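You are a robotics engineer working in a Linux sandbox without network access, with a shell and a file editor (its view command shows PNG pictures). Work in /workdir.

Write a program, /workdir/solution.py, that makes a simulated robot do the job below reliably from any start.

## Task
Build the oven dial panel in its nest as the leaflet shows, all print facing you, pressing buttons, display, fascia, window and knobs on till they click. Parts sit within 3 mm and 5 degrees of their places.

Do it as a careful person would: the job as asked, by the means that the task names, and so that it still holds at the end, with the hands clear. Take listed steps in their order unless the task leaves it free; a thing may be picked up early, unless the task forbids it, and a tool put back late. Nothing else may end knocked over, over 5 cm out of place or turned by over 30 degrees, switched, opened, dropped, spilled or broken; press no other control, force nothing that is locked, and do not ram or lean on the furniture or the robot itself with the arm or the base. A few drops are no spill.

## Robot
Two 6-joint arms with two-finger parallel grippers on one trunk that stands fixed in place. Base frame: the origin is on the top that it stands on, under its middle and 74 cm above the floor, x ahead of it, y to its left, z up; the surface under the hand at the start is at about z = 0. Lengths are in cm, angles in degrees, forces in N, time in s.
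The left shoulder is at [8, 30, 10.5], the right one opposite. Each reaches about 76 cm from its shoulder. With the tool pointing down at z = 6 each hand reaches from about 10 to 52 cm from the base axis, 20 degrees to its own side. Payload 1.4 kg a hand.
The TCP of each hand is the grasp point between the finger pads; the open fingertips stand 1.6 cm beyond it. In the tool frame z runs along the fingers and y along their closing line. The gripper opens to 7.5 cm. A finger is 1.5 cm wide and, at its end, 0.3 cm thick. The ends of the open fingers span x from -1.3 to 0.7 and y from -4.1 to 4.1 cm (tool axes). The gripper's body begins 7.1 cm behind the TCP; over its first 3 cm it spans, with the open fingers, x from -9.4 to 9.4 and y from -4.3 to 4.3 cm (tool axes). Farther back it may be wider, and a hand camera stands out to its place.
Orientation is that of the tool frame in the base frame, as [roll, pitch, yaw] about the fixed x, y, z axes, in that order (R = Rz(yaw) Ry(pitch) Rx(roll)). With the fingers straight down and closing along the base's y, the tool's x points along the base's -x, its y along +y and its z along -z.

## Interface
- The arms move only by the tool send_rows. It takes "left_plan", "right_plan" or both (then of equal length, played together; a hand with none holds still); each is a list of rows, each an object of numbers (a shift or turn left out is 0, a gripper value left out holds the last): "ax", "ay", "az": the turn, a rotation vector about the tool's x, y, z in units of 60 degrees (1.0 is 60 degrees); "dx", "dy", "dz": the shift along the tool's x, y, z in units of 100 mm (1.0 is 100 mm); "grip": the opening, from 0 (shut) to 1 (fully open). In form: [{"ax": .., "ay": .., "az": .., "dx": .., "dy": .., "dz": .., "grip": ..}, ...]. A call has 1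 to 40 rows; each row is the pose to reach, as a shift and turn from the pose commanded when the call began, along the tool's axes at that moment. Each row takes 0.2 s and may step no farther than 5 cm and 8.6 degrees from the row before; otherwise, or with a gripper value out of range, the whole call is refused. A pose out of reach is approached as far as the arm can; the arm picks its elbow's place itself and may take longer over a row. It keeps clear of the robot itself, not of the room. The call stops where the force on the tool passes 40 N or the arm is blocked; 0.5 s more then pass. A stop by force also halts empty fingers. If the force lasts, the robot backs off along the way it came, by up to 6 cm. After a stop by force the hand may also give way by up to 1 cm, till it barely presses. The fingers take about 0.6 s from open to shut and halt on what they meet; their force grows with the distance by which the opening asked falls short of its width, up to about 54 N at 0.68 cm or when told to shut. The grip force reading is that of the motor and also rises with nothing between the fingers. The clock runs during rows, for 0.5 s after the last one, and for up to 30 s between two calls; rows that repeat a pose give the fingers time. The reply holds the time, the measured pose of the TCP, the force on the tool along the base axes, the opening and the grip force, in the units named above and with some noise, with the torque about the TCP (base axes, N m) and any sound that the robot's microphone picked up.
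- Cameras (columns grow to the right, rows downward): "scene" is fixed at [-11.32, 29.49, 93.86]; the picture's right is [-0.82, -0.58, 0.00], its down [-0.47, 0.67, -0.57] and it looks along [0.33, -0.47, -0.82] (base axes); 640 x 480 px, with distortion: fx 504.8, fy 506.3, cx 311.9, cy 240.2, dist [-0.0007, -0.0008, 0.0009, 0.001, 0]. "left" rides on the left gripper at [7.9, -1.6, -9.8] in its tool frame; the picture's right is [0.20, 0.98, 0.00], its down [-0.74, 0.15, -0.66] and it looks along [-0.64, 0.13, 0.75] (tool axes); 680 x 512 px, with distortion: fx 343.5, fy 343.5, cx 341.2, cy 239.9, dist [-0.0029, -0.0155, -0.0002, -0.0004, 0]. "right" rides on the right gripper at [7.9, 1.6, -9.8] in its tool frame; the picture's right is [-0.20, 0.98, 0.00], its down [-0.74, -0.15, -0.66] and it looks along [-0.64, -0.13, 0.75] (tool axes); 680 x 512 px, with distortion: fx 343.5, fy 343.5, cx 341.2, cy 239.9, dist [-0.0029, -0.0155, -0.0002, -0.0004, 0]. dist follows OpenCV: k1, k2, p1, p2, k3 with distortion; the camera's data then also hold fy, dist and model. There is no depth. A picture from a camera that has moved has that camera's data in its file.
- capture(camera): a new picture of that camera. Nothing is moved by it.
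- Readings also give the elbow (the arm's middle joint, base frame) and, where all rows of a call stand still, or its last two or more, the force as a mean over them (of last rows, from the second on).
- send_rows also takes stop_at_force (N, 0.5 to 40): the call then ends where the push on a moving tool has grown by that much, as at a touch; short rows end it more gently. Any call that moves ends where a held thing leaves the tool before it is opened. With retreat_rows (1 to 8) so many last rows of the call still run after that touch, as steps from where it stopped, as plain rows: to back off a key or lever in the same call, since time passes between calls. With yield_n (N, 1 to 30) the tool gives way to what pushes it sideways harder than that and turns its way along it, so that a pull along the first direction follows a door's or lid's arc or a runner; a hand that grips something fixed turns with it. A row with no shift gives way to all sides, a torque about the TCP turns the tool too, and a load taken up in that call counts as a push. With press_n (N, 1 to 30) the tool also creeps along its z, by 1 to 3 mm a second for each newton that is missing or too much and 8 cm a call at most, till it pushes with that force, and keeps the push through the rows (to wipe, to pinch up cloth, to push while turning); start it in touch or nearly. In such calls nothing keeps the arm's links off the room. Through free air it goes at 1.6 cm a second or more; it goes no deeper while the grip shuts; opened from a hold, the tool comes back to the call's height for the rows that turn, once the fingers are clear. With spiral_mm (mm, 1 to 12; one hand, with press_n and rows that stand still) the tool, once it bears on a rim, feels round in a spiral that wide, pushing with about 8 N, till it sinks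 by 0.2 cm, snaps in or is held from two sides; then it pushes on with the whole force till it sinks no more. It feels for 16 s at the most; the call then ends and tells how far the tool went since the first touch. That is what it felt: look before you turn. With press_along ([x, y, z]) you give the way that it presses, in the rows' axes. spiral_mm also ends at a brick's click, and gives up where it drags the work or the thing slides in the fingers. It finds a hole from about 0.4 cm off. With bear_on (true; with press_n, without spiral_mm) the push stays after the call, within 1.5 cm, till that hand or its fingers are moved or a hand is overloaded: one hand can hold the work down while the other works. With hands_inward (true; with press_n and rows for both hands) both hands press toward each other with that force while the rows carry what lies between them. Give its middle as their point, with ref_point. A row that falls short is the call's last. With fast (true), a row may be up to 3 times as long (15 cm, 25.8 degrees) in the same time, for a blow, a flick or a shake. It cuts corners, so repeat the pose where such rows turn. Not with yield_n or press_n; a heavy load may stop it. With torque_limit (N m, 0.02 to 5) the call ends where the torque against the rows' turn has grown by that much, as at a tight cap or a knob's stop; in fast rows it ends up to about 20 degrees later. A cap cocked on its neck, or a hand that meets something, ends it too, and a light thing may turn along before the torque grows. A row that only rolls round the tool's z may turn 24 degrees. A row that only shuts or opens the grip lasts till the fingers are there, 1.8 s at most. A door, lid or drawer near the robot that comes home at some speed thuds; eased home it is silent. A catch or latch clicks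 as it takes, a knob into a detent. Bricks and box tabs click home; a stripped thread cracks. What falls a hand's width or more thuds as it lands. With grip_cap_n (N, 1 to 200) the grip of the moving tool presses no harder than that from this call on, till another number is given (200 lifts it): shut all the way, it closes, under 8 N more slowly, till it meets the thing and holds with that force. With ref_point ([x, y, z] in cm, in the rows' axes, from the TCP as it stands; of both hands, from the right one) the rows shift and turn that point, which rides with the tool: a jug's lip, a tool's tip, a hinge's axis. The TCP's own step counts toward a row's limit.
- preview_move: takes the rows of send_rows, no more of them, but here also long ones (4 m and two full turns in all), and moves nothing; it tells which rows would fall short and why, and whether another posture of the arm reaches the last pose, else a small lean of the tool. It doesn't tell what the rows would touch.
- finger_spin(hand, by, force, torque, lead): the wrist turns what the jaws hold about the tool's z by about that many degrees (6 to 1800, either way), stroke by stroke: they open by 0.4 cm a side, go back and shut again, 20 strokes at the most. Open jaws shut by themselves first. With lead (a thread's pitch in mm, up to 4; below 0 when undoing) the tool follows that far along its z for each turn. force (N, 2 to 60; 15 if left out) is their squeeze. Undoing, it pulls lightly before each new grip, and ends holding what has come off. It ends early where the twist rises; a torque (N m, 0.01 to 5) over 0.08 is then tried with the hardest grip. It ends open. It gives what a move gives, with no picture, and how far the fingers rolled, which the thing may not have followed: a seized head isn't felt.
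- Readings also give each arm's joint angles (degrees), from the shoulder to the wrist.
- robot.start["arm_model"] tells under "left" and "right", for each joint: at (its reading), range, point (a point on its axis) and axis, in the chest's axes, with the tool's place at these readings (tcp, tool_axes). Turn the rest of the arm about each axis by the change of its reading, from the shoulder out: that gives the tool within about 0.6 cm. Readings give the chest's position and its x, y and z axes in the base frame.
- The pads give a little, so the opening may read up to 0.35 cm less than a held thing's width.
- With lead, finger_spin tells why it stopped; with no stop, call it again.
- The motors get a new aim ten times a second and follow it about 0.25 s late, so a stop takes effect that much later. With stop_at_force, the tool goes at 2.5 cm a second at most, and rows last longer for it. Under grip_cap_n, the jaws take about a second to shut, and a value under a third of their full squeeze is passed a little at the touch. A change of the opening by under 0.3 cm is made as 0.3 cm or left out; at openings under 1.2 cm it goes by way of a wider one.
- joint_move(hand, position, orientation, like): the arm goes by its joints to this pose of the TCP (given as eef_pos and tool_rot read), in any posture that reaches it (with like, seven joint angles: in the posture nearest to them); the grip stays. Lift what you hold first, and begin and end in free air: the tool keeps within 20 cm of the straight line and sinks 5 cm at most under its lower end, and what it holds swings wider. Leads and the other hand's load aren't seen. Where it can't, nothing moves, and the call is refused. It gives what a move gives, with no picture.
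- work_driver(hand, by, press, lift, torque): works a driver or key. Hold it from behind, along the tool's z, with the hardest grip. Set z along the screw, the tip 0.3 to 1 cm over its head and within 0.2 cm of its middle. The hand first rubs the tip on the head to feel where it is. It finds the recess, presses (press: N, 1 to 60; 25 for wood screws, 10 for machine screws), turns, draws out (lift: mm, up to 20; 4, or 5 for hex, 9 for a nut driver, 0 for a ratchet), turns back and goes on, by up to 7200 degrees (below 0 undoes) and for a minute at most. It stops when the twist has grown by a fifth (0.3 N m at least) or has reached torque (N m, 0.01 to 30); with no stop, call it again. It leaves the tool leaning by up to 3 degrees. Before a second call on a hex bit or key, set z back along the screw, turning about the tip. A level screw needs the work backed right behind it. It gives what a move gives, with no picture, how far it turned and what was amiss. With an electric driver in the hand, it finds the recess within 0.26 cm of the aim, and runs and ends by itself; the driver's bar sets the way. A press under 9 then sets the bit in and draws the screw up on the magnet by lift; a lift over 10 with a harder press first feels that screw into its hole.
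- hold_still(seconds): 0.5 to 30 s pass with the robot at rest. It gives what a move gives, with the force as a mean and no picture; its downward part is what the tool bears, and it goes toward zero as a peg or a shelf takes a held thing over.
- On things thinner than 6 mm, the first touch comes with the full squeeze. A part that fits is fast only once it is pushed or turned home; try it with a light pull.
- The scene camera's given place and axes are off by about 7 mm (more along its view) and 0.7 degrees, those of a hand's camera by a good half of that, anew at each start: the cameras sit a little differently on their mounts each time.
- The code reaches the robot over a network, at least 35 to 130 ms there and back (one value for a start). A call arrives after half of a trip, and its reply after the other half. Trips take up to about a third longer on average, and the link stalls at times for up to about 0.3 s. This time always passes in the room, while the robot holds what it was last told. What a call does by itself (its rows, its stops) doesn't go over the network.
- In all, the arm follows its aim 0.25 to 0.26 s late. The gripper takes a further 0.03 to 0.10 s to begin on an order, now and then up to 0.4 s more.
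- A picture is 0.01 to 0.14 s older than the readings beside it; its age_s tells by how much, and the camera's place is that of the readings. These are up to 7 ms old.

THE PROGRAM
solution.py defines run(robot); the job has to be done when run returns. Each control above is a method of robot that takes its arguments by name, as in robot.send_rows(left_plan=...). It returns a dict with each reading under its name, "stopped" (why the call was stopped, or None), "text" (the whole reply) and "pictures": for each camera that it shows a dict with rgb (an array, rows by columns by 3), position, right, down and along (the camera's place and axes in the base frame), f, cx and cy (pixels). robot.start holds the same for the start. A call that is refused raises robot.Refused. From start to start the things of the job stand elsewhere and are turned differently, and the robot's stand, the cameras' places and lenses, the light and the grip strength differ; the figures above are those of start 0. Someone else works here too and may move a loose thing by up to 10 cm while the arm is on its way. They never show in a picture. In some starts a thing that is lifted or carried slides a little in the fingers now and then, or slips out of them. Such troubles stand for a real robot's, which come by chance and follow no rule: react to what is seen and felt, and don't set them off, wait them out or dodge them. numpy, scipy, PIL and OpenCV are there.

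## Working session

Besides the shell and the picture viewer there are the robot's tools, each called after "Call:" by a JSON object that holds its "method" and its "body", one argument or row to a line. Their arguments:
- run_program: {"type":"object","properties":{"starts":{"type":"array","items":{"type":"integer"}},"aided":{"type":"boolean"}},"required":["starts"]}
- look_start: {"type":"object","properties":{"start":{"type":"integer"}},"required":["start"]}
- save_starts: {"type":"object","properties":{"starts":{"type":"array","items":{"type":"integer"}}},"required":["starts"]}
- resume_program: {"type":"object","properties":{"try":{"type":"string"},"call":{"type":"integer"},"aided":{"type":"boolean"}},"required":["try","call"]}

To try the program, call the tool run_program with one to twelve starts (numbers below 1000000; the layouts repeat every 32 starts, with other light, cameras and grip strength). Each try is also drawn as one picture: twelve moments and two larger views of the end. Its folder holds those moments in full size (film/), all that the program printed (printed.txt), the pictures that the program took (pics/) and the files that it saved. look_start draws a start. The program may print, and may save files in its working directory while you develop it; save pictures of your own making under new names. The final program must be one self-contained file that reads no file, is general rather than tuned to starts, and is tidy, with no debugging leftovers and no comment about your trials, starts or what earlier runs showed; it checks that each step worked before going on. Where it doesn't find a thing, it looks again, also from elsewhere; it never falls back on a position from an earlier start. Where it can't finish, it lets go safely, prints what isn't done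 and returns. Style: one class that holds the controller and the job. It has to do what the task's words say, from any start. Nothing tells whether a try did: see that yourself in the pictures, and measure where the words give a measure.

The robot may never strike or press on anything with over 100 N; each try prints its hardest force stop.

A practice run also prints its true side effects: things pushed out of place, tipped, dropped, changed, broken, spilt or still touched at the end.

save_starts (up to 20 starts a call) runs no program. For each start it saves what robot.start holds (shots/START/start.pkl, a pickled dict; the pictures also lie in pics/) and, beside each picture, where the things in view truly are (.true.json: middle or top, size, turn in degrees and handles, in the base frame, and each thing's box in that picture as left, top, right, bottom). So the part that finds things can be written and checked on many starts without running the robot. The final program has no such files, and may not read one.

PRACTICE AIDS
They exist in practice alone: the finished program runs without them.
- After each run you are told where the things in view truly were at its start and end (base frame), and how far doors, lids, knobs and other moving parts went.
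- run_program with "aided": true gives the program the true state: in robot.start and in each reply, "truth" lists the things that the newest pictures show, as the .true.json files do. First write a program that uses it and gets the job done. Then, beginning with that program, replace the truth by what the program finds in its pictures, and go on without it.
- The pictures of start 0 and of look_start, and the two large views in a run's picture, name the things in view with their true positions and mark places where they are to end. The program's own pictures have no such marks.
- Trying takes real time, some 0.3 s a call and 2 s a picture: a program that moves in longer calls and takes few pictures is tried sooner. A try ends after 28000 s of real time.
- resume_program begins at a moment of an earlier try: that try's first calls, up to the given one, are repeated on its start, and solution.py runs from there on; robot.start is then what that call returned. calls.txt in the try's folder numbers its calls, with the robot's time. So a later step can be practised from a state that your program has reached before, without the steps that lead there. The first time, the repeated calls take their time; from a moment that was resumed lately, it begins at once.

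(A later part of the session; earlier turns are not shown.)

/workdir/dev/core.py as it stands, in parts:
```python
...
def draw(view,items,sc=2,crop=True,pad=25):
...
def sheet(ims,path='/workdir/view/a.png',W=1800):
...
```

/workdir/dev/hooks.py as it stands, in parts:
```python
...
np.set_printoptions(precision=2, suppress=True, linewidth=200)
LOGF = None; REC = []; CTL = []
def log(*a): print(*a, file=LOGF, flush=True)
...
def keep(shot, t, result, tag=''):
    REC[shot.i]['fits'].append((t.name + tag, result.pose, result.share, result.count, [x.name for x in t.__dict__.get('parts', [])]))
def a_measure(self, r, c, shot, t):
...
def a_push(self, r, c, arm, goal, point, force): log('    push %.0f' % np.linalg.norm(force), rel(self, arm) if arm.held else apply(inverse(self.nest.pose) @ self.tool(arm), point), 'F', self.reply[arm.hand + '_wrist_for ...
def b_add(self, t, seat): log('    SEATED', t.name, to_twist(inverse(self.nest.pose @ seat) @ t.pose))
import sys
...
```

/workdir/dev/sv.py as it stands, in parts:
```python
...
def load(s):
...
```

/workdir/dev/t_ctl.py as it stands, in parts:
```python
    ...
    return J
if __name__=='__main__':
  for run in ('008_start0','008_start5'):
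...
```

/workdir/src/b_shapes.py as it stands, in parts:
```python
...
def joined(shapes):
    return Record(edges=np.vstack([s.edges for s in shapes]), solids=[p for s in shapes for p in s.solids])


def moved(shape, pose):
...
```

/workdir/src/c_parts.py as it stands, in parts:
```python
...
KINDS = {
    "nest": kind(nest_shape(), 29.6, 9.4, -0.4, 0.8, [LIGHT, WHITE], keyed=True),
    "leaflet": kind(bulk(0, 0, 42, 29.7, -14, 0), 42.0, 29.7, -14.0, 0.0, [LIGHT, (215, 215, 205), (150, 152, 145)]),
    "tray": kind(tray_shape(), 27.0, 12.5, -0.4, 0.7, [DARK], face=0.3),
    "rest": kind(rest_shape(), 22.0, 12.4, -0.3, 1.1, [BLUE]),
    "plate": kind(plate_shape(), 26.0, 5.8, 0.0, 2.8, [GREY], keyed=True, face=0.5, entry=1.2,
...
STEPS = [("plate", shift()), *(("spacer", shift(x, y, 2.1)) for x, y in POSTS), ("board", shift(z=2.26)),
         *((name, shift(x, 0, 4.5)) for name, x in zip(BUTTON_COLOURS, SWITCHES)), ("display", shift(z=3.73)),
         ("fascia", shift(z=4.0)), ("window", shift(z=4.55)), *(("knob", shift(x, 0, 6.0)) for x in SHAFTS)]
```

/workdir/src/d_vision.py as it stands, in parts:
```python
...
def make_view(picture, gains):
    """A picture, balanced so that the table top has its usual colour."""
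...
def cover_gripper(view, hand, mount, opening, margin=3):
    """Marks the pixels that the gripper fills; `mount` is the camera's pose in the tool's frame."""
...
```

```bash
cd /workdir && cat runs/011_start0/log.txt; echo ------; cut -c1-220 runs/011_start14/log.txt
```

```text
SURVEY call 0
  nest 28.6,-20.4,-90 c84 s86; leaflet 58.1,-17.4,-90 c160 s0; tray 23.2,-53.2,99 c69 s87; rest 41.5,13.9,87 c49 s82; plate 15.0,2.6,-72 c68 s54; fascia 40.6,-50.0,97 c56 s80; board 38.4,14.1,-93 c41 s74; window 45.0,9.3,87 c85 s88; display 58.0,9.9,-85 c78 s72; red 20.7,-55.6,0 c89 s80; orange 18.8,-43.7,-0 c90 s83; yellow 21.9,-63.5,0 c92 s82; white 20.0,-51.6,-0 c80 s94; blue 21.3,-59.5,0 c88 s67; green 19.5,-47.7,0 c92 s74; knob 27.1,-62.8,-0 c52 s71; knob 26.4,-58.2,-0 c64 s62; spacer 24.0,-42.9,0 c83 s68; spacer 25.7,-54.2,0 c72 s71; spacer 25.2,-50.4,-0 c73 s66; spacer 24.6,-46.6,0 c66 s68
STEP plate [0. 0. 0.] call 22 clock 45.9 real 99
  take plate right tilt 0 w 5.8 cost 0.1 q [80. 26. 96. 56. -2. 27.] call 22
      #10 rest s0.79 n75 True moved [ 0.2   0.18 -0.16  0.42 -0.43 -0.12]
Traceback (most recent call last):
  File "solution.py", line 1404, in run
    try: b.build()
         ~~~~~~~^^
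  File "solution.py", line 1323, in build
    self.fit_part(name, seat)
    ~~~~~~~~~~~~~^^^^^^^^^^^^
  File "solution.py", line 1341, in g
    r = f(self, *a, **k)
  File "solution.py", line 1314, in fit_part
    elif self.take(thing, way.pick):
         ~~~~~~~~~^^^^^^^^^^^^^^^^^
  File "solution.py", line 1341, in g
    r = f(self, *a, **k)
  File "solution.py", line 1197, in take
    self.examine(arm, thing)
    ~~~~~~~~~~~~^^^^^^^^^^^^
  File "solution.py", line 1190, in examine
    raise Hitch("the %s isn't where it was" % thing.name)
<run_path>.Hitch: the plate isn't where it was

END calls 25 real 126
------
SURVEY call 0
  nest 28.7,-25.6,-90 c80 s87; leaflet 47.2,-26.5,-93 c181 s0; tray 25.4,-56.8,92 c63 s86; rest 40.8,8.4,86 c84 s90; plate 16.2,7.0,90 c75 s53; fascia 17.1,-78.5,-2 c49 s78; board 31.6,14.7,72 c67 s80; window 44.3,3.7,86
STEP plate [0. 0. 0.] call 52 clock 135.7 real 198
  take plate right tilt 0 w 5.8 cost 0.0 q [78. 38. 78. 62. -2. 12.] call 52
      #24 rest s0.91 n99 True moved [ 0.33 -0.06 -0.06  0.54 -0.57 -0.1 ]
      #24 accept plate s0.61 n160 [16.29  7.05  0.  ] yaw 90.1 lean 0.0
      #25 rest s0.89 n83 True moved [-0.    0.01 -0.07  0.12 -0.03 -0.09]
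      #25 plate s0.63 n165 True moved [-0.04  0.05  0.06 -0.02  0.06  0.01]
    settle 0 calls [ 0.04 -0.01  0.13] [ 0.01 -0.13 -0.19]
    settle 1 calls [-0.03 -0.05  0.03] [-0.42  0.11 -0.34]
    taken: w 5.71 off [ 0.08  0.   -0.03  0.   -0.44  0.  ]
  seat plate q [  1.  -8. 134.  51.  -1. -92.] call 61
      #26 held plate s0.58 n125 vs taken [-0.08 -0.    0.   -0.12 -0.1   0.3 ] w 5.71
      #26 nest s0.95 n35 True moved [-0.06 -0.08 -0.06 -0.16  0.11  0.08]
      #26 tray s0.86 n23 True moved [ 0.34  0.08 -0.33 -0.28 -0.35 -0.07]
      #27 held plate s0.53 n114 vs taken [-0.07 -0.01  0.   -0.18 -0.24  0.32] w 5.71
      #27 nest s0.94 n118 True moved [-0.08 -0.01  0.22 -0.02  0.12  0.07]
      #27 tray s0.90 n10 None moved [-0.   -0.03  0.    0.    0.   -0.02]
    settle 8 calls [ 0.   -0.11 -0.05] [-0.37  0.05 -0.05]
      #28 held plate s0.53 n113 vs taken [-0.07 -0.01 -0.    0.06 -0.24  0.31] w 5.71
      #28 nest s0.93 n121 True moved [ 0.01  0.01  0.05 -0.13 -0.15  0.04]
      #28 tray s0.87 n10 None moved [-0.   -0.08  0.   -0.    0.01 -0.03]
    settle 8 calls [ 0.01  0.   -0.06] [-0.19 -0.19 -0.09]
    lower: left -0.06 [-0.01 -0.02 -0.06 -0.1   0.01  0.13] F [0.5, -0.4, 4.4]
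    push 6 [ 0.11 -0.06 -0.11 -0.16 -0.29  0.08] F [1.1, 0.5, 7.3]
      #29 nest s0.77 n250 True moved [-0.04  0.02  0.08 -0.28 -0.04  0.11]
      #29 tray s0.71 n48 True moved [ 0.28 -0.08 -0.1   0.14 -0.05  0.03]
      #29 plate s0.46 n120 True moved [ 0.28 -0.24 -0.54  1.   -3.79  1.06]
    SEATED plate [ 0.25 -0.23 -0.5   1.31 -3.6   1.05]
STEP spacer [-10.    1.4   2.1] call 92 clock 196.7 real 304
  take spacer right tilt 0 w 1.2 cost 0.0 q [-48.  22. 100.  56.  -2.   3.] call 92
      #30 tray s0.87 n142 True moved [ 0.04  0.1  -0.23  0.45 -0.08  0.08]
      #30 accept spacer s0.65 n31 [ 28.01 -53.85   2.08] yaw -0.0 lean 0.1
      #31 tray s0.89 n142 True moved [-0.06 -0.04 -0.03  0.22  0.16  0.06]
      #31 spacer s0.61 n29 True moved [-0.01  0.02  0.01 -0.15 -0.03  0.  ]
    settle 0 calls [0.05 0.07 0.05] [ 0.43 -0.18  0.05]
    settle 1 calls [-0.03  0.02 -0.11] [ 0.31 -0.28  0.7 ]
    taken: w 1.09 off [ 0.01  0.    0.11  0.   -0.01  0.  ]
  seat spacer q [ 29.  12. 112.  53.  -2. -29.] call 100
      #32 held spacer s0.49 n7 vs taken [ 0.01  0.    0.04 -0.08 -0.45 -0.  ] w 1.07
      #32 nest s0.50 n363 True moved [-0.09 -0.19  0.26 -0.48  0.27 -0.07]
      #32 rest s0.76 n77 True moved [-0.35  0.1   0.09 -0.31 -0.13 -0.37]
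      #33 held spacer s0.50 n8 vs taken [ 0.01  0.01  0.05 -0.06 -0.18 -0.  ] w 1.07
      #33 nest s0.49 n325 True moved [-0.08 -0.06 -0.01 -0.46  0.07  0.06]
      #33 rest s0.73 n71 True moved [-0.08  0.07  0.13 -0.49 -0.18 -0.2 ]
    settle 2 calls [ 0.01 -0.01  0.01] [-0.04  0.43  1.29]
      #34 held spacer s0.52 n8 vs taken [ 0.01  0.    0.04 -0.1  -0.14 -0.  ] w 1.07
      #34 nest s0.49 n313 True moved [-0.02  0.08  0.05 -0.24  0.03  0.08]
      #34 rest s0.73 n73 True moved [-0.06  0.02  0.09 -0.41 -0.14 -0.16]
    settle 3 calls [-0.   -0.01  0.01] [-0.18  0.56  1.08]
    lower: left -0.12 [-0.06  0.01 -0.12 -0.07  0.17  0.11] F [-0.4, 0.3, 1.9]
    push 6 [-10.03   1.44   1.81  -0.06  -0.06  90.17] F [0.4, 1.1, 7.9]
      #35 nest s0.51 n343 True moved [ 0.   -0.04 -0.01 -0.38 -0.02  0.07]
      #35 rest s0.71 n69 True moved [-0.03  0.01  0.08 -0.35 -0.1  -0.11]
      #35 spacer s0.58 n28 True moved [ 0.03 -0.03 -0.02  0.36  1.58 -0.27]
    SEATED spacer [ 0.05  0.   -0.22  0.12  0.91  0.09]
STEP spacer [-10.   -1.4   2.1] call 120 clock 240.6 real 375
  take spacer right tilt 0 w 1.2 cost 0.0 q [-52.  28.  91.  59.  -2.   7.] call 120
      #36 tray s0.84 n123 True moved [ 0.02  0.08 -0.2   0.31 -0.03  0.03]
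      #36 accept spacer s0.66 n32 [ 28.15 -57.62   2.08] yaw -0.0 lean 0.1
      #37 tray s0.87 n126 True moved [-0.09  0.03 -0.04  0.28  0.16 -0.16]
      #37 spacer s0.62 n30 True moved [-0.01  0.01 -0.01 -0.1   0.07  0.  ]
    settle 1 calls [-0.01  0.07 -0.16] [0.5  0.31 0.18]
    settle 3 calls [ 0.01  0.01 -0.04] [0.48 0.29 1.19]
    taken: w 1.09 off [-0.    0.    0.03  0.   -0.53  0.  ]
  seat spacer q [ 31.   8. 118.  53.  -2. -31.] call 132
      #38 held spacer s0.43 n6 vs taken [ 0.05  0.01  0.08  0.   -0.2  -0.  ] w 1.07
      #38 nest s0.53 n409 True moved [-0.04 -0.19  0.13 -0.85  0.07 -0.13]
      #38 rest s0.71 n81 True moved [ 0.02  0.1   0.26 -0.65 -0.28 -0.03]
      #39 held spacer s0.50 n7 vs taken [ 0.05  0.    0.08 -0.07 -0.38 -0.  ] w 1.07
      #39 nest s0.51 n361 True moved [-0.06 -0.02  0.03 -0.78 -0.02  0.01]
      #39 rest s0.64 n67 True moved [ 0.    0.06  0.09 -0.5  -0.12 -0.06]
    settle 4 calls [ 0.01 -0.   -0.05] [-0.04  0.61  1.01]
      #40 held spacer s0.44 n7 vs taken [ 0.06 -0.    0.07 -0.07 -0.41 -0.  ] w 1.07
      #40 nest s0.50 n343 True moved [-0.06  0.01  0.02 -0.59  0.11  0.04]
      #40 rest s0.61 n65 True moved [ 0.01  0.06  0.03 -0.24 -0.04  0.  ]
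    settle 1 calls [ 0.01 -0.01 -0.04] [-0.09  0.39  0.47]
    lower: left -0.05 [-0.08 -0.05 -0.05 -0.04 -0.02  0.17] F [-0.1, -0.4, 2.0]
    push 6 [-9.97 -1.37  1.86  0.04 -0.23 90.12] F [-1.8, -1.2, 6.9]
      #41 nest s0.48 n355 True moved [ 0.05  0.01  0.11 -0.44 -0.16 -0.07]
      #41 rest s0.64 n67 True moved [ 0.01  0.03  0.04 -0.19 -0.02  0.01]
      #41 spacer s0.48 n23 True moved [ 0.02 -0.01 -0.04  0.45  1.37 -0.18]
    SEATED spacer [ 0.01 -0.04 -0.2   0.15  0.37  0.07]
STEP spacer [10.   1.4  2.1] call 153 clock 293.7 real 459
  take spacer right tilt 0 w 1.2 cost 0.0 q [-44.  16. 108.  54.  -2.  -1.] call 153
      #42 nest s0.83 n24 True moved [-0.05  0.03  0.06  0.05  0.08 -0.04]
      #42 tray s0.87 n156 True moved [-0.05  0.1  -0.26  0.42 -0.04  0.02]
      #42 accept spacer s0.68 n33 [ 27.79 -50.04   2.08] yaw -0.0 lean 0.1
      #43 nest s0.82 n29 True moved [ 0.03  0.06  0.02  0.15 -0.07 -0.04]
      #43 tray s0.89 n160 True moved [-0.01  0.07 -0.11  0.42  0.13 -0.01]
      #43 spacer s0.61 n29 True moved [ 0.02 -0.   -0.03 -0.12  0.13 -0.  ]
    settle 0 calls [-0.01  0.12  0.14] [ 0.2  -0.05  0.07]
    settle 0 calls [ 0.01  0.02 -0.03] [0.06 0.09 0.01]
    taken: w 1.09 off [ 0.03  0.    0.1   0.   -0.01  0.  ]
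  seat spacer q [-10.   6. 120.  52.  -2.  10.] call 160
      #44 held spacer s0.55 n9 vs taken [-0.01  0.01  0.   -0.03 -0.82 -0.  ] w 1.07
      #44 nest s0.49 n220 True moved [ 0.09 -0.06 -0.03 -1.07 -0.78 -0.5 ]
      #44 tray s0.91 n86 True moved [ 0.01  0.06 -0.06  0.21 -0.05 -0.07]
      #45 held spacer s0.54 n9 vs taken [-0.02  0.01 -0.   -0.05 -0.83 -0.  ] w 1.07
      #45 nest s0.50 n208 True moved [-0.04  0.05  0.01 -0.7  -0.47 -0.13]
      #45 tray s0.90 n81 True moved [ 0.01  0.01 -0.05  0.22 -0.05  0.04]
    settle 4 calls [-0.02  0.01 -0.06] [ 0.3   0.61 -0.36]
      #46 held spacer s0.52 n8 vs taken [-0.02  0.02 -0.   -0.02 -0.86 -0.  ] w 1.07
      #46 nest s0.51 n209 True moved [-0.03  0.02  0.06 -0.53 -0.3  -0.13]
      #46 tray s0.89 n81 True moved [ 0.01  0.01 -0.04  0.19 -0.03  0.03]
    settle 2 calls [-0.02 -0.   -0.08] [ 0.38  0.41 -0.23]
    lower: left 2.51 [ 0.21 -0.05  2.51 -0.   -0.05 -0.09] F [1.2, -1.0, 5.0]
    push 6 [10.04  1.54  4.36  0.86 -1.25 89.95] F [1.2, 0.3, 25.7]
      #47 nest s0.52 n242 True moved [ 0.01  0.03  0.06 -0.4  -0.31 -0.15]
      #47 tray s0.91 n90 True moved [ 0.01  0.01 -0.03  0.09 -0.02 -0.01]
      #47 spacer s0.22 n10 False moved [ 0.04  0.19 -0.03 -0.9   0.28 -0.01]
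    SEATED spacer [ 0.13 -0.1   2.51 -0.43 -1.45 -0.04]
STEP spacer [10.  -1.4  2.1] call 178 clock 329.3 real 520
  take spacer right tilt 0 w 1.2 cost 0.0 q [-37.  11. 114.  53.  -3.   6.] call 178
      #48 nest s0.48 n104 True moved [ 0.01 -0.17  0.04 -0.19 -0.13  0.05]
      #48 tray s0.89 n191 True moved [ 0.02 -0.16 -0.29  0.04 -0.13  0.16]
      #48 accept spacer s0.62 n30 [ 27.64 -46.24   2.07] yaw -0.0 lean 0.1
      #49 nest s0.46 n99 True moved [ 0.04 -0.07  0.06  0.03 -0.1  -0.09]
      #49 tray s0.88 n189 True moved [ 0.01 -0.03 -0.19  0.2  -0.07 -0.09]
      #49 spacer s0.62 n30 True moved [ 0.03 -0.01 -0.05 -0.1  -0.03 -0.  ]
    settle 0 calls [-0.1   0.09  0.19] [-0.06  0.25 -0.06]
    settle 1 calls [ 0.02 -0.    0.01] [-0.15  0.11 -1.18]
    taken: w 1.06 off [-0.1   0.    0.    0.    0.17  0.  ]
  seat spacer q [-11.   0. 126.  53.  -2.  11.] call 186
      #50 held spacer s0.49 n8 vs taken [ 0.03  0.02  0.06  0.11 -0.85  0.  ] w 1.06
      #50 nest s0.46 n261 True moved [ 0.   -0.06  0.03 -1.31 -0.39 -0.42]
      #50 tray s0.88 n114 True moved [-0.08 -0.09 -0.17  0.31 -0.19  0.11]
      #51 held spacer s0.64 n10 vs taken [ 0.04  0.01  0.06 -0.06 -1.01  0.  ] w 1.04
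      #51 nest s0.51 n259 True moved [-0.06 -0.13  0.16 -0.32 -0.08  0.2 ]
      #51 tray s0.87 n110 True moved [-0.07 -0.02 -0.2   0.2  -0.22 -0.07]
    settle 2 calls [ 0.01  0.02 -0.03] [-0.16  0.93  0.49]
      #52 held spacer s0.59 n10 vs taken [ 0.04  0.01  0.06 -0.07 -0.95  0.  ] w 1.04
      #52 nest s0.50 n252 True moved [-0.02 -0.04  0.08 -0.07 -0.13  0.12]
      #52 tray s0.88 n108 True moved [-0.05 -0.03 -0.1   0.05 -0.07 -0.03]
    settle 3 calls [ 0.01 -0.   -0.03] [-0.22  0.95  0.86]
    lower: left 0.02 [ 0.01  0.03  0.02  0.19  0.16 -0.11] F [1.0, -0.3, 4.0]
    push 6 [ 9.99 -1.29  2.06  0.14  0.1  89.96] F [-0.5, 0.5, 7.1]
      #53 nest s0.48 n265 True moved [ 0.    0.02  0.04  0.09 -0.06 -0.01]
      #53 tray s0.88 n113 True moved [-0.03  0.03 -0.1   0.09 -0.06 -0.1 ]
      #53 spacer s0.49 n23 True moved [-0.01 -0.01 -0.1   0.77  0.07 -0.14]
    SEATED spacer [ 0.03  0.02 -0.01  0.69 -0.04 -0.17]
STEP board [0.   0.   2.26] call 206 clock 364.6 real 590
  take board right tilt 15 w 0.9 cost 0.5 q [64. 54. 49. 60. -5.  9.] call 206
      #54 rest s0.79 n100 True moved [ 0.53 -0.11  0.14  0.31 -0.96  0.33]
Traceback (most recent call last):
  File "solution.py", line 1404, in run
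    try: b.build()
         ~~~~~~~^^
  File "solution.py", line 1323, in build
    self.fit_part(name, seat)
    ~~~~~~~~~~~~~^^^^^^^^^^^^
  File "solution.py", line 1341, in g
    r = f(self, *a, **k)
  File "solution.py", line 1314, in fit_part
    elif self.take(thing, way.pick):
         ~~~~~~~~~^^^^^^^^^^^^^^^^^
  File "solution.py", line 1341, in g
    r = f(self, *a, **k)
  File "solution.py", line 1197, in take
    self.examine(arm, thing)
    ~~~~~~~~~~~~^^^^^^^^^^^^
  File "solution.py", line 1190, in examine
    raise Hitch("the %s isn't where it was" % thing.name)
<run_path>.Hitch: the board isn't where it was

END calls 209 real 605
```

View /workdir/runs/011_start14/film.png

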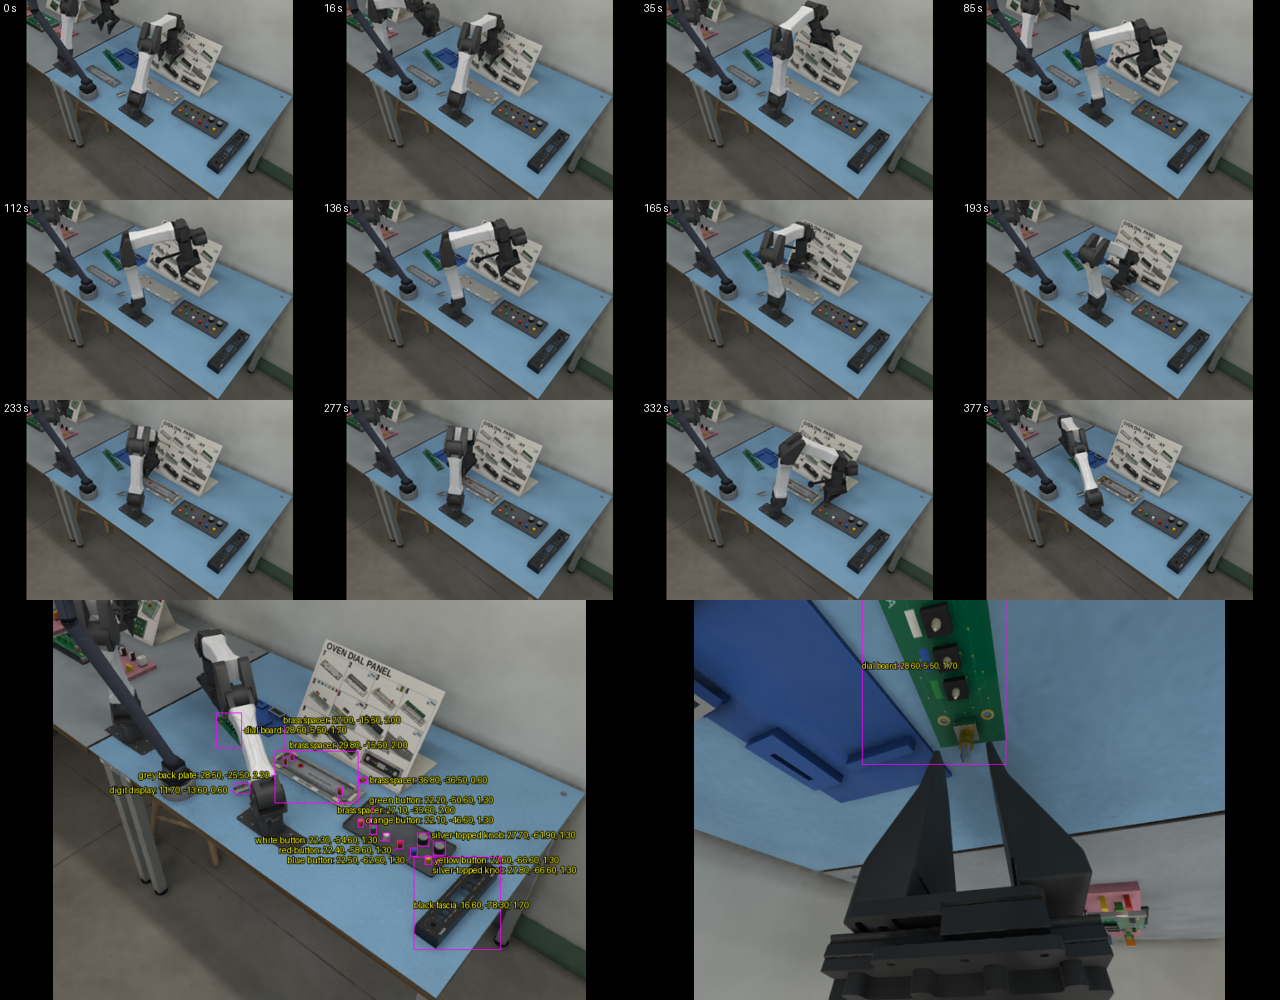

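```bash
cd /workdir && cat dev/core.py dev/sv.py; grep -n "def plate" -A14 dev/pm.py; grep -n "def nest" -A14 dev/pm.py; sed -n 2p runs/011_start14/log.txt
```

```text
import pickle,glob,sys,time
for _f in sorted(glob.glob('/workdir/src/[a-d]_*.py')): exec(compile(open(_f).read(),_f,'exec'))
np.set_printoptions(precision=2,suppress=True,linewidth=170)
def cam(p):
    T=np.eye(4); T[:3,:3]=Rotation.from_matrix(np.array([p['right'],p['down'],p['along']]).T).as_matrix(); T[:3,3]=p['position']; return T
def tool(r,h):
    T=np.eye(4); T[:3,:3]=Rotation.from_euler('xyz',r[h+'_tool_rot'],degrees=True).as_matrix(); T[:3,3]=r[h+'_eef_pos']; return T
def draw(view,items,sc=2,crop=True,pad=25):
    im=np.clip(view.rgb,0,255).astype('u1')[:,:,::-1].copy(); im[view.free==0]=im[view.free==0]//2+[0,0,30]
    im=cv2.resize(im,None,fx=sc,fy=sc,interpolation=cv2.INTER_CUBIC); al=[]
    for shape,pose in items:
        seen=visible_edges(shape,inverse(pose)[:3,3]); f=find_edges(view,seen,pose,3,view.free) if len(seen.index) else None
        if f is None: continue
        g,w=match(view,f,pose,1.6); al.append(f.pixels)
        for p,ww in zip(f.pixels,w): cv2.circle(im,tuple(np.int32(((p+.5)*sc-.5)*16)),14,(0,255,0) if ww>.4 else (0,0,255),-1,cv2.LINE_AA,4)
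    if crop and al:
        a=np.vstack(al); x0,y0=np.maximum((a.min(0)-pad)*sc,0).astype(int); x1,y1=((a.max(0)+pad)*sc).astype(int); im=im[y0:y1,x0:x1]
    return im[::-1,::-1].copy()
def sheet(ims,path='/workdir/view/a.png',W=1800):
    rows=[];cur=[]
    for im in ims:
        if cur and sum(i.shape[1] for i in cur)+im.shape[1]>W: rows.append(cur);cur=[]
        cur.append(im)
    rows.append(cur); out=[]
    for r in rows:
        H=max(i.shape[0] for i in r); out.append(np.hstack([np.pad(i,((0,H-i.shape[0]),(0,2),(0,0))) for i in r]))
    W=max(o.shape[1] for o in out); cv2.imwrite(path,np.vstack([np.pad(o,((0,2),(0,W-o.shape[1]),(0,0))) for o in out]))
def diff(make,d,k,arg,s):
    for e in (1e-5,-1e-5):
        t=make({**d,k:d[k]+e},*arg).edges
        if len(t)==len(s.edges): return (t[:,:3]-s.edges[:,:3])/e
    return s.edges[:,:3]*0
def bundle(make,d,free,obs,its=4,sig=.3,reach=(5,3)):
    """obs: list of Record(view,pose,guess,doubt,arg); refines d[free] and the poses"""
    d=dict(d); d0=dict(d)
    for it in range(its):
        A=np.eye(len(free))/sig**2; b=np.array([(d0[k]-d[k])/sig**2 for k in free]); cache={}
        for o in obs:
            arg=getattr(o,'arg',())
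            if arg not in cache:
                s=make(d,*arg); cache[arg]=s,[diff(make,d,k,arg,s) for k in free]
            s,D=cache[arg]; v=o.view
            if '_f' in d: v.fx=v.fy=343.5*(1+d['_f']*.1); v.cx=341.2+d['_cx']*30; v.cy=239.9+d['_cy']*30; v.dist=np.array([-.0029+d['_k1']*.1,-.0155+d['_k2']*.1,-.0002,-.0004,0])
            r=fit(o.view,s,o.guess,o.doubt,reach,start=o.pose); o.r=r
            if r.count<15: continue
            o.pose=r.pose
            g,w=match(o.view,r.found,r.pose,2.5 if it<its/2 else 1.0); J=slopes(o.view,r.found,r.pose); idx=r.seen.index[r.found.usable]
            P=np.column_stack([np.sum(J[:,:3]*e[idx],1) for e in D]); pr=np.linalg.inv(o.doubt)
            if '_f' in free:
                q=(r.found.pixels-[v.cx,v.cy]); n=r.found.normals; r2=(q**2).sum(1)/v.fx**2; qn=(q*n).sum(1)
                for k,c in (('_f',qn*.1),('_cx',n[:,0]*30),('_cy',n[:,1]*30),('_k1',qn*r2*.1),('_k2',qn*r2*r2*.1)):
                    if k in free: P[:,free.index(k)]=c
            Hpp=J.T*w@J+pr; Hpd=J.T*w@P; bp=J.T*w@g-pr@to_twist(inverse(o.guess)@o.pose)
            A+=P.T*w@P-Hpd.T@np.linalg.solve(Hpp,Hpd); b+=P.T*w@g-Hpd.T@np.linalg.solve(Hpp,bp)
        x=np.linalg.solve(A,b)
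        for k,v in zip(free,x): d[k]+=v
    sd=np.sqrt(np.diag(np.linalg.inv(A)))
    print('dict('+','.join(f'{k}={d[k]:.3f}' for k in d)+')'); print('sd>.02:',{k:round(float(s),2) for k,s in zip(free,sd) if s>.02})
    sh=np.array([o.r.share for o in obs]); print('share',sh.mean().round(3),sh if len(sh)<25 else np.sort(sh)[:10])
    return d

LENS=dict(_f=0,_cx=0,_cy=0,_k1=0,_k2=0)
def gbundle(make,d,free,groups,its=6,sig=.3):
    """groups: Record(pose,guess,doubt,items=[(view,arg)]) sharing one pose"""
    d=dict(d); d0=dict(d)
    for it in range(its):
        A=np.eye(len(free))/sig**2; b=np.array([(d0[k]-d[k])/sig**2 for k in free]); cache={}
        for o in groups:
            pr=np.linalg.inv(o.doubt); Hpp=pr.copy(); Hpd=np.zeros((6,len(free))); bp=-pr@to_twist(inverse(o.guess)@o.pose); sh=[]
            for v,arg in o.items:
                if arg not in cache:
                    s=make(d,*arg); cache[arg]=s,[diff(make,d,k,arg,s) for k in free]
                s,D=cache[arg]; seen=visible_edges(s,inverse(o.pose)[:3,3]); f=find_edges(v,seen,o.pose,8 if it<its/2 else 4,v.free)
                if f is None: continue
                g,w=match(v,f,o.pose,4 if it<its/3 else 2 if it<2*its/3 else 1); J=slopes(v,f,o.pose); idx=seen.index[f.usable]
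                P=np.column_stack([np.sum(J[:,:3]*e[idx],1) for e in D]); sh.append(w.mean())
                Hpp+=J.T*w@J; Hpd+=J.T*w@P; bp+=J.T*w@g; A+=P.T*w@P; b+=P.T*w@g
            A-=Hpd.T@np.linalg.solve(Hpp,Hpd); b-=Hpd.T@np.linalg.solve(Hpp,bp); o.lin=Hpp,Hpd,bp; o.share=np.mean(sh)
        x=np.linalg.solve(A,b)
        for k,v in zip(free,x): d[k]+=v
        for o in groups: Hpp,Hpd,bp=o.lin; o.pose=o.pose@to_pose(np.linalg.solve(Hpp,bp-Hpd@x))
    print('dict('+','.join(f'{k}={d[k]:.3f}' for k in d)+')'); print('share',np.mean([o.share for o in groups]))
    return d
from core import *
exec(compile(''.join(open(f).read() for f in sorted(glob.glob('/workdir/src/[e-z]_*.py'))),'cls','exec'))
NAME={'plate':'grey back plate','board':'dial board','fascia':'black fascia','display':'digit display','spacer':'brass spacer','knob':'silver-topped knob',**{c:c+' button' for c in BUTTON_COLOURS}}
def load(s):
    L=pickle.load(open(f'/workdir/runs/010_start{s}/log.pkl','rb'))
    start=dict(L[0][3]); start['pictures']={'left':L[0][2],'right':L[1][2]}
    b=PanelBuilder(Record(start=start)); shots=[]; truth={}
    for i,(tag,h,p,r,t) in enumerate(L):
        for x in t or []: truth[x['name'],tuple(x['centre'])]=x
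        arm=b.arms[h=='right']; arm.opening=r[h+'_gripper_width']; arm.links=joints_for(h,tool(r,h))
        if tag=='start': b.find_mount(arm,p)
        elif tag!='open': shots.append(b.make_shot(arm,p)); shots[-1].i=i
    return b,shots,list(truth.values())
def restore(s):
    b,shots,truth=load(s); d,A,P=pickle.load(open(f'/tmp/sv{s}.pkl','rb')); b.doubt=d
    for a,(e,m) in zip(b.arms,A): a.errors=e
    for t,p in zip(b.things,P): t.pose=p
    b.by={t.name:t for t in b.things}
    return b,shots,truth
def crop(b,sh,P,r=45,sc=3):
    px=project(sh.view,apply(inverse(b.camera(sh)),P))
    if not np.isfinite(px).all() or not(0<px[0]<680 and 0<px[1]<512) : return None
    im=cv2.getRectSubPix(np.clip(sh.view.rgb,0,255).astype('u1'),(2*r,2*r),tuple(px))[::-1,::-1,::-1]
    return cv2.resize(im,None,fx=sc,fy=sc,interpolation=cv2.INTER_CUBIC)
28:def plate(d):
29-    s=[block(rectangle(0,0,d['L'],d['W']),0,d['h'],GREY,None,ANY)]; s[0].solids=[]
30-    for sg in (1,-1):
31-        s.append(block(rectangle(0,sg*d['ty'],d['tL'],d['tt']),d['h'],d['th'],ANY,None,ANY,show='top'))
32-        s.append(block(rectangle(sg*d['tx'],0,d['tt'],d['tW']),d['h'],d['th'],ANY,None,ANY,show='top'))
33-        for sy in (1,-1): s.append(block(circle(sg*d['px'],sy*d['py'],d['pd'],8),d['f']+.3,d['ph'],ANY,None,ANY,show='sides'))
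34-    s+=[mark(circle(d['rx'],d['ry'],d['rD'],24),d['f'],RED,GREY),mark(circle(d['rx'],d['ry'],d['rd'],12),d['f'],GREY,RED)]
35-    return joined(s)
36-PLATE=dict(L=26,W=5.8,h=.8,ty=2.55,tx=12.65,tL=24,tW=4,tt=.2,th=1.15,px=10.,py=1.4,pd=.38,ph=2.3,f=.3,rx=-6,ry=.8,rD=1.8,rd=.95)
37-def fascia(d):
38-    s=[block(rectangle(0,0,d['L'],d['W']),0,d['h'],BLACK,None,ANY)]; z=d['h']
39-    for sg in (1,-1):
40-        s.append(mark(circle(sg*d['kx'],d['ky'],d['kd'],12),z,ANY,ANY))
41-        for k in range(3): s.append(mark(circle(sg*(d['x0']+k*d['dx']),d['by'],d['bd'],20),z,ANY,ANY))
42-    s.append(mark(rectangle(0,d['wy'],d['wL'],d['wW']),z,ANY,ANY))
--
47:def plate(d):
48-    s=[block(rectangle(0,0,d['L'],d['W']),0,d['h'],GREY,None,TABLE)]; s[0].solids=[]
49-    for sg in (1,-1):
50-        s.append(block(rectangle(0,sg*d['ty'],d['tL'],d['tt']),d['f'],d['th'],GREY,None,TABLE,show=''))
51-        s.append(block(rectangle(sg*d['tx'],0,d['tt'],d['tW']),d['f'],d['th'],GREY,None,TABLE,show=''))
52-        for sy in (1,-1): s.append(block(circle(sg*d['px'],sy*d['py'],d['pd'],8),d['f'],d['ph'],DARK,None,GREY,show='sides foot'))
53-    s+=[mark(circle(d['rx'],d['ry'],d['rD'],24),d['f'],RED,GREY),mark(circle(d['rx'],d['ry'],d['rd'],12),d['f'],GREY,RED)]
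54-    return joined(s)
55-PLATE=dict(L=26,W=5.8,h=.62,ty=2.52,tx=12.64,tL=24,tW=3.9,tt=.16,th=1.0,px=10.,py=1.4,pd=.4,ph=2.3,f=.2,rx=-6,ry=.8,rD=1.84,rd=.98)
56-def oval(x,y,a,b,n=10): return circle(0,0,1,n)*[a,b]+[x,y]
57-def display(d):
58-    s=[block(rectangle(0,0,d['L'],d['W']),-d['h'],0,WHITE,None,ANY,show='sides foot'),mark(rectangle(0,0,d['fL'],d['fW']),0,BLACK,WHITE)]
59-    for x in (-d['x2'],-d['x1'],d['x1'],d['x2']):
60-        for y in (d['y1'],d['y2']): s.append(mark(oval(x,y,d['a'],d['b'],6),0,BLACK,WHITE))
61-    s.append(mark(rectangle(0,d['dy'],d['dL'],d['dW']),0,WHITE,BLACK))
2:def nest(d):
3-    s=[block(rectangle(0,0,d['L'],d['W']),-d['t'],0,LIGHT,None,TABLE),mark(rectangle(0,d['ly'],d['lL'],d['lW']),0,ANY,ANY)]
4-    def guide(x,y,l,w): return [block(rectangle(x,y,l,w),0,d['h'],ANY,None,ANY,show='sides foot'),block(rectangle(x,y,l,w),d['h'],d['h2'],ANY,None,ANY,upper=rectangle(x,y,l-2*d['c'],w-2*d['c']),show='top sides foot')]
5-    for sx in (1,-1):
6-        s+=guide(sx*d['ex'],0,d['eL'],d['eW'])
7-        for sy in (1,-1):
8-            s+=guide(sx*d['gx'],sy*d['gy'],d['gL'],d['gW'])
9-            s.append(mark(circle(sx*d['sx'],sy*d['sy'],d['sd'],12),d['sz'],ANY,ANY))
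10-    s.append(block(circle(d['px'],d['py'],d['pd'],12),0,d['ph'],RED,None,LIGHT,show='sides foot'))
11-    return joined(s)
12-NEST=dict(L=29.6,W=9.4,t=0.4,ly=-4.06,lL=9,lW=1.26,ex=13.6,eL=1.2,eW=3.6,h=0.35,h2=.6,c=.25,gx=10.75,gy=3.53,gL=2.4,gW=1.2,sx=13.9,sy=3.78,sd=0.85,sz=0.1,px=-6,py=0.8,pd=0.78,ph=0.5)
13-def board(d):
14-    s=[block(rectangle(0,0,d['L'],d['W']),-.16,0,GREEN,None,ANY)]
15-    for sx in (1,-1):
16-        for sy in (1,-1):
  nest 28.7,-25.6,-90 c80 s87; leaflet 47.2,-26.5,-93 c181 s0; tray 25.4,-56.8,92 c63 s86; rest 40.8,8.4,86 c84 s90; plate 16.2,7.0,90 c75 s53; fascia 17.1,-78.5,-2 c49 s78; board 31.6,14.7,72 c67 s80; window 44.3,3.7,86 c85 s88; display 11.9,-13.4,161 c87 s74; red 22.7,-58.6,-0 c89 s76; orange 22.3,-46.7,0 c87 s76; yellow 22.9,-66.7,0 c85 s83; white 22.5,-54.6,0 c81 s89; blue 22.8,-62.6,0 c88 s68; green 22.4,-50.7,-0 c92 s70; knob 28.1,-61.9,0 c62 s62; knob 28.4,-66.5,0 c63 s56; spacer 27.7,-54.0,0 c79 s72; spacer 27.9,-57.9,-0 c78 s67; spacer 27.6,-50.3,0 c79 s61; spacer 27.5,-46.5,-0 c85 s64
```

```bash
cd /workdir/dev && cat > rv.py <<'E'
"""rv.py RUN_start idx[:name|:raw|:x,y,w,h],.. [scale]  -- draws recorded fits"""
from core import *
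def shape_of(name,parts):
    s=KINDS[name.strip('*')].shape
    if name=='nest' and parts: s=joined([s]+[moved(KINDS[n].shape,seat) for n,seat in STEPS[:parts]])
    return s
def rec(run): return pickle.load(open(f'/workdir/runs/{run}/rec.pkl','rb'))
def view_of(r,grip=True):
    p=dict(r['meta']); p['rgb']=cv2.imdecode(r['jpg'],1); v=make_view(p,np.ones(3))
    if grip: cover_gripper(v,r['hand'],r['mount'],r['opening'])
    return v
if __name__=='__main__':
    R=rec(sys.argv[1]); sc=float(sys.argv[3]) if len(sys.argv)>3 else 1.3; ims=[]
    for spec in sys.argv[2].split(';' if ';' in sys.argv[2] or ':' in sys.argv[2] else ','):
        if not spec: continue
        i,*o=spec.split(':'); r=R[int(i)]; raw='raw' in o; v=view_of(r,not raw)
        names=[x for x in o if x.strip('*') in KINDS]; box=[x for x in o if ',' in x]
        items=[] if raw else [(shape_of(f[0],f[4] if isinstance(f[4],int) else 0),f[1]) for f in r['fits'] if not names or f[0] in names]
        im=draw(v,items,sc,crop=bool(names) and not box)
        if box: x,y,w,h=(np.array(box[0].split(','),int)*sc).astype(int); im=im[y:y+h,x:x+w].copy()
        cv2.putText(im,i,(3,14),0,.5,(0,255,255)); ims.append(im)
    sheet(ims)
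E
sed -i "s/\[x.name for x in t.__dict__.get('parts', \[\])\]/FITTED[0]/; s/^LOGF = None; /FITTED = [0]; LOGF = None; /; s/^def b_add(self, t, seat): /def b_add(self, t, seat): FITTED[0] += 1; /" hooks.py
python rv.py 011_start14 "24;29;24:raw;29:raw" 1.3
```

```text
(no output)
```

View /workdir/view/a.png

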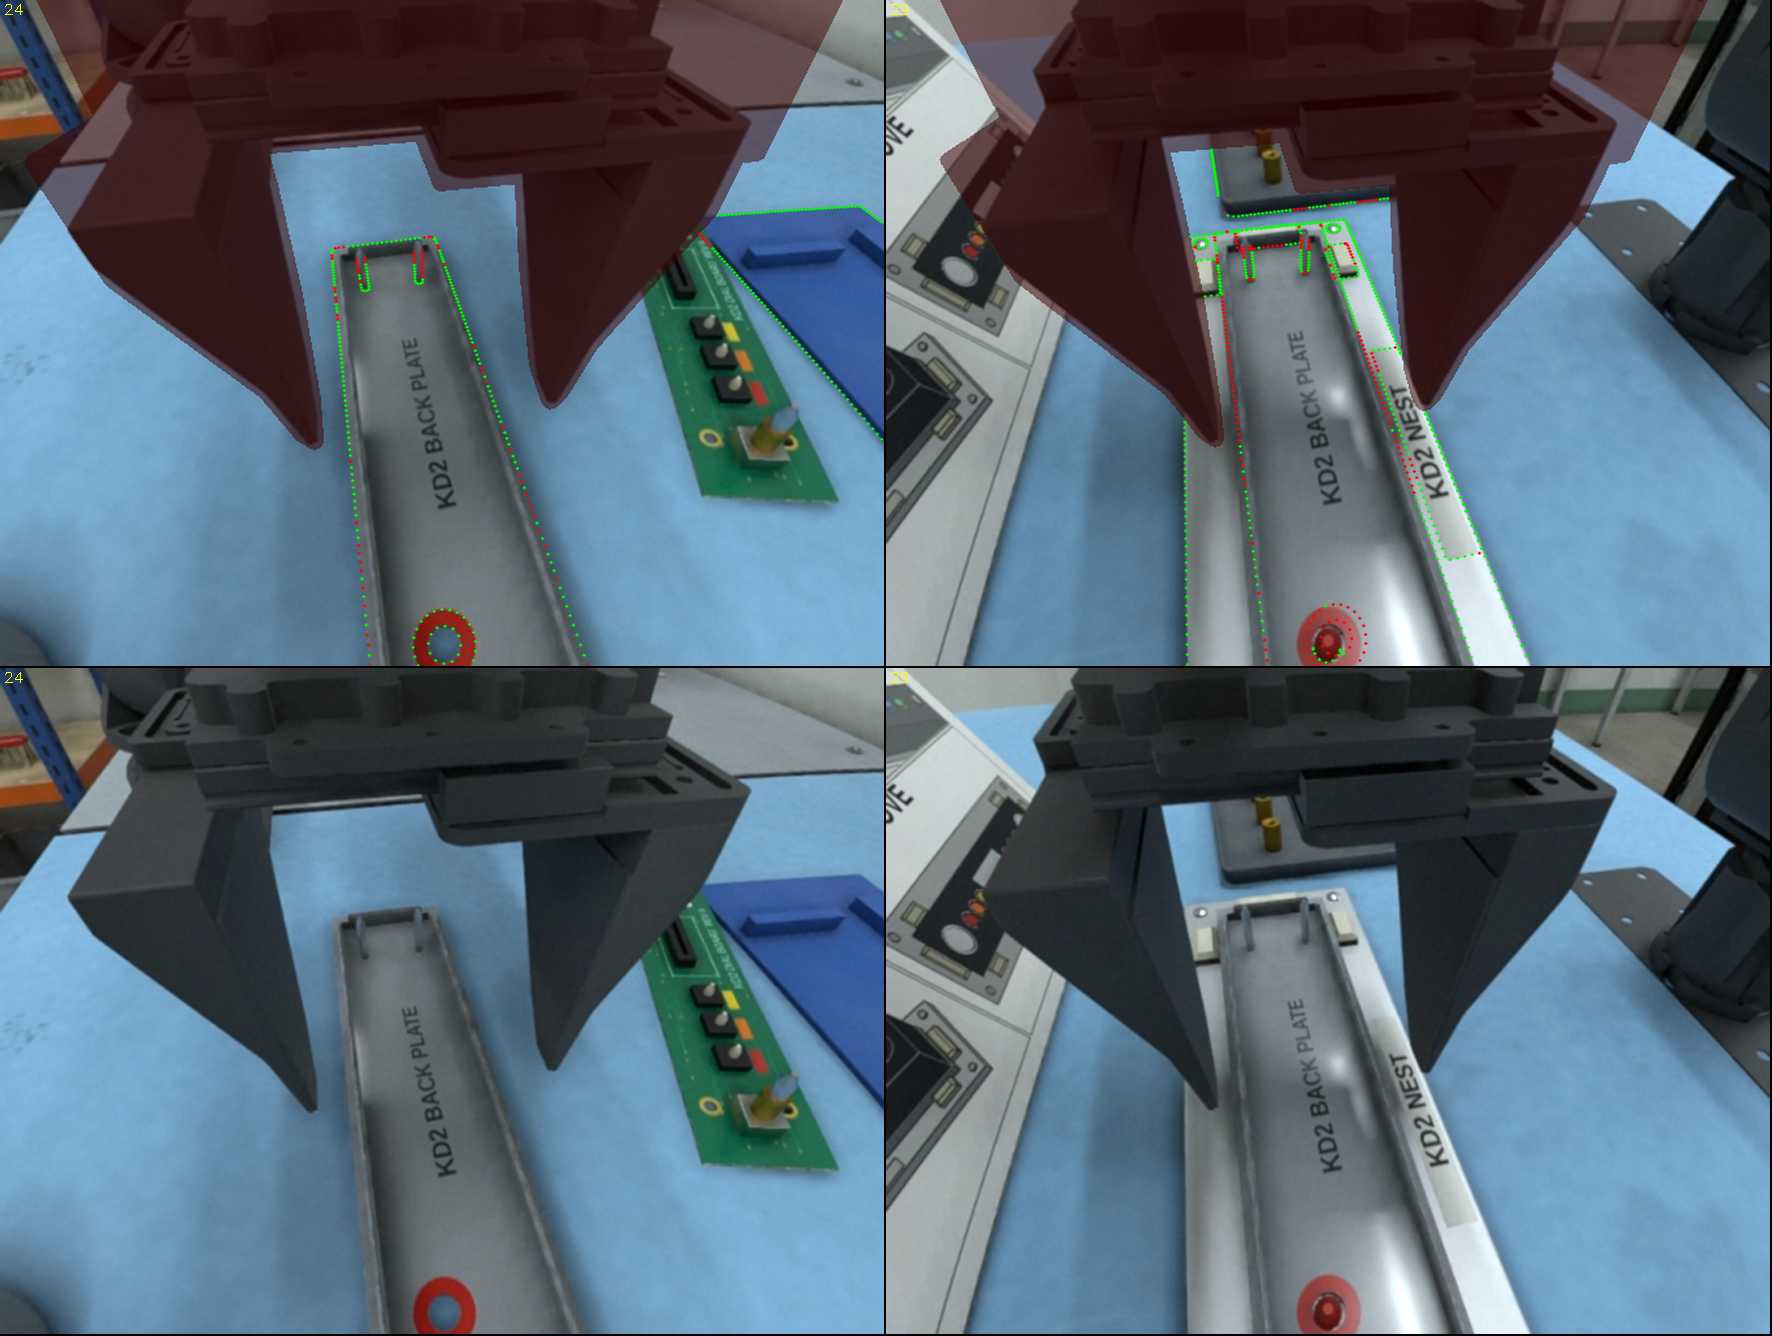

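```bash
cd /workdir/dev && python rv.py 011_start14 "25:raw:230,160,150,110;35:raw;47:raw" 1.3; cp ../view/a.png ../view/b.png; python rv.py 011_start14 "24:raw:235,170,130,100;29:raw:215,160,160,100;34:raw:200,180,260,200;46:raw:200,180,260,200" 3.4
```

```text
(no output)
```

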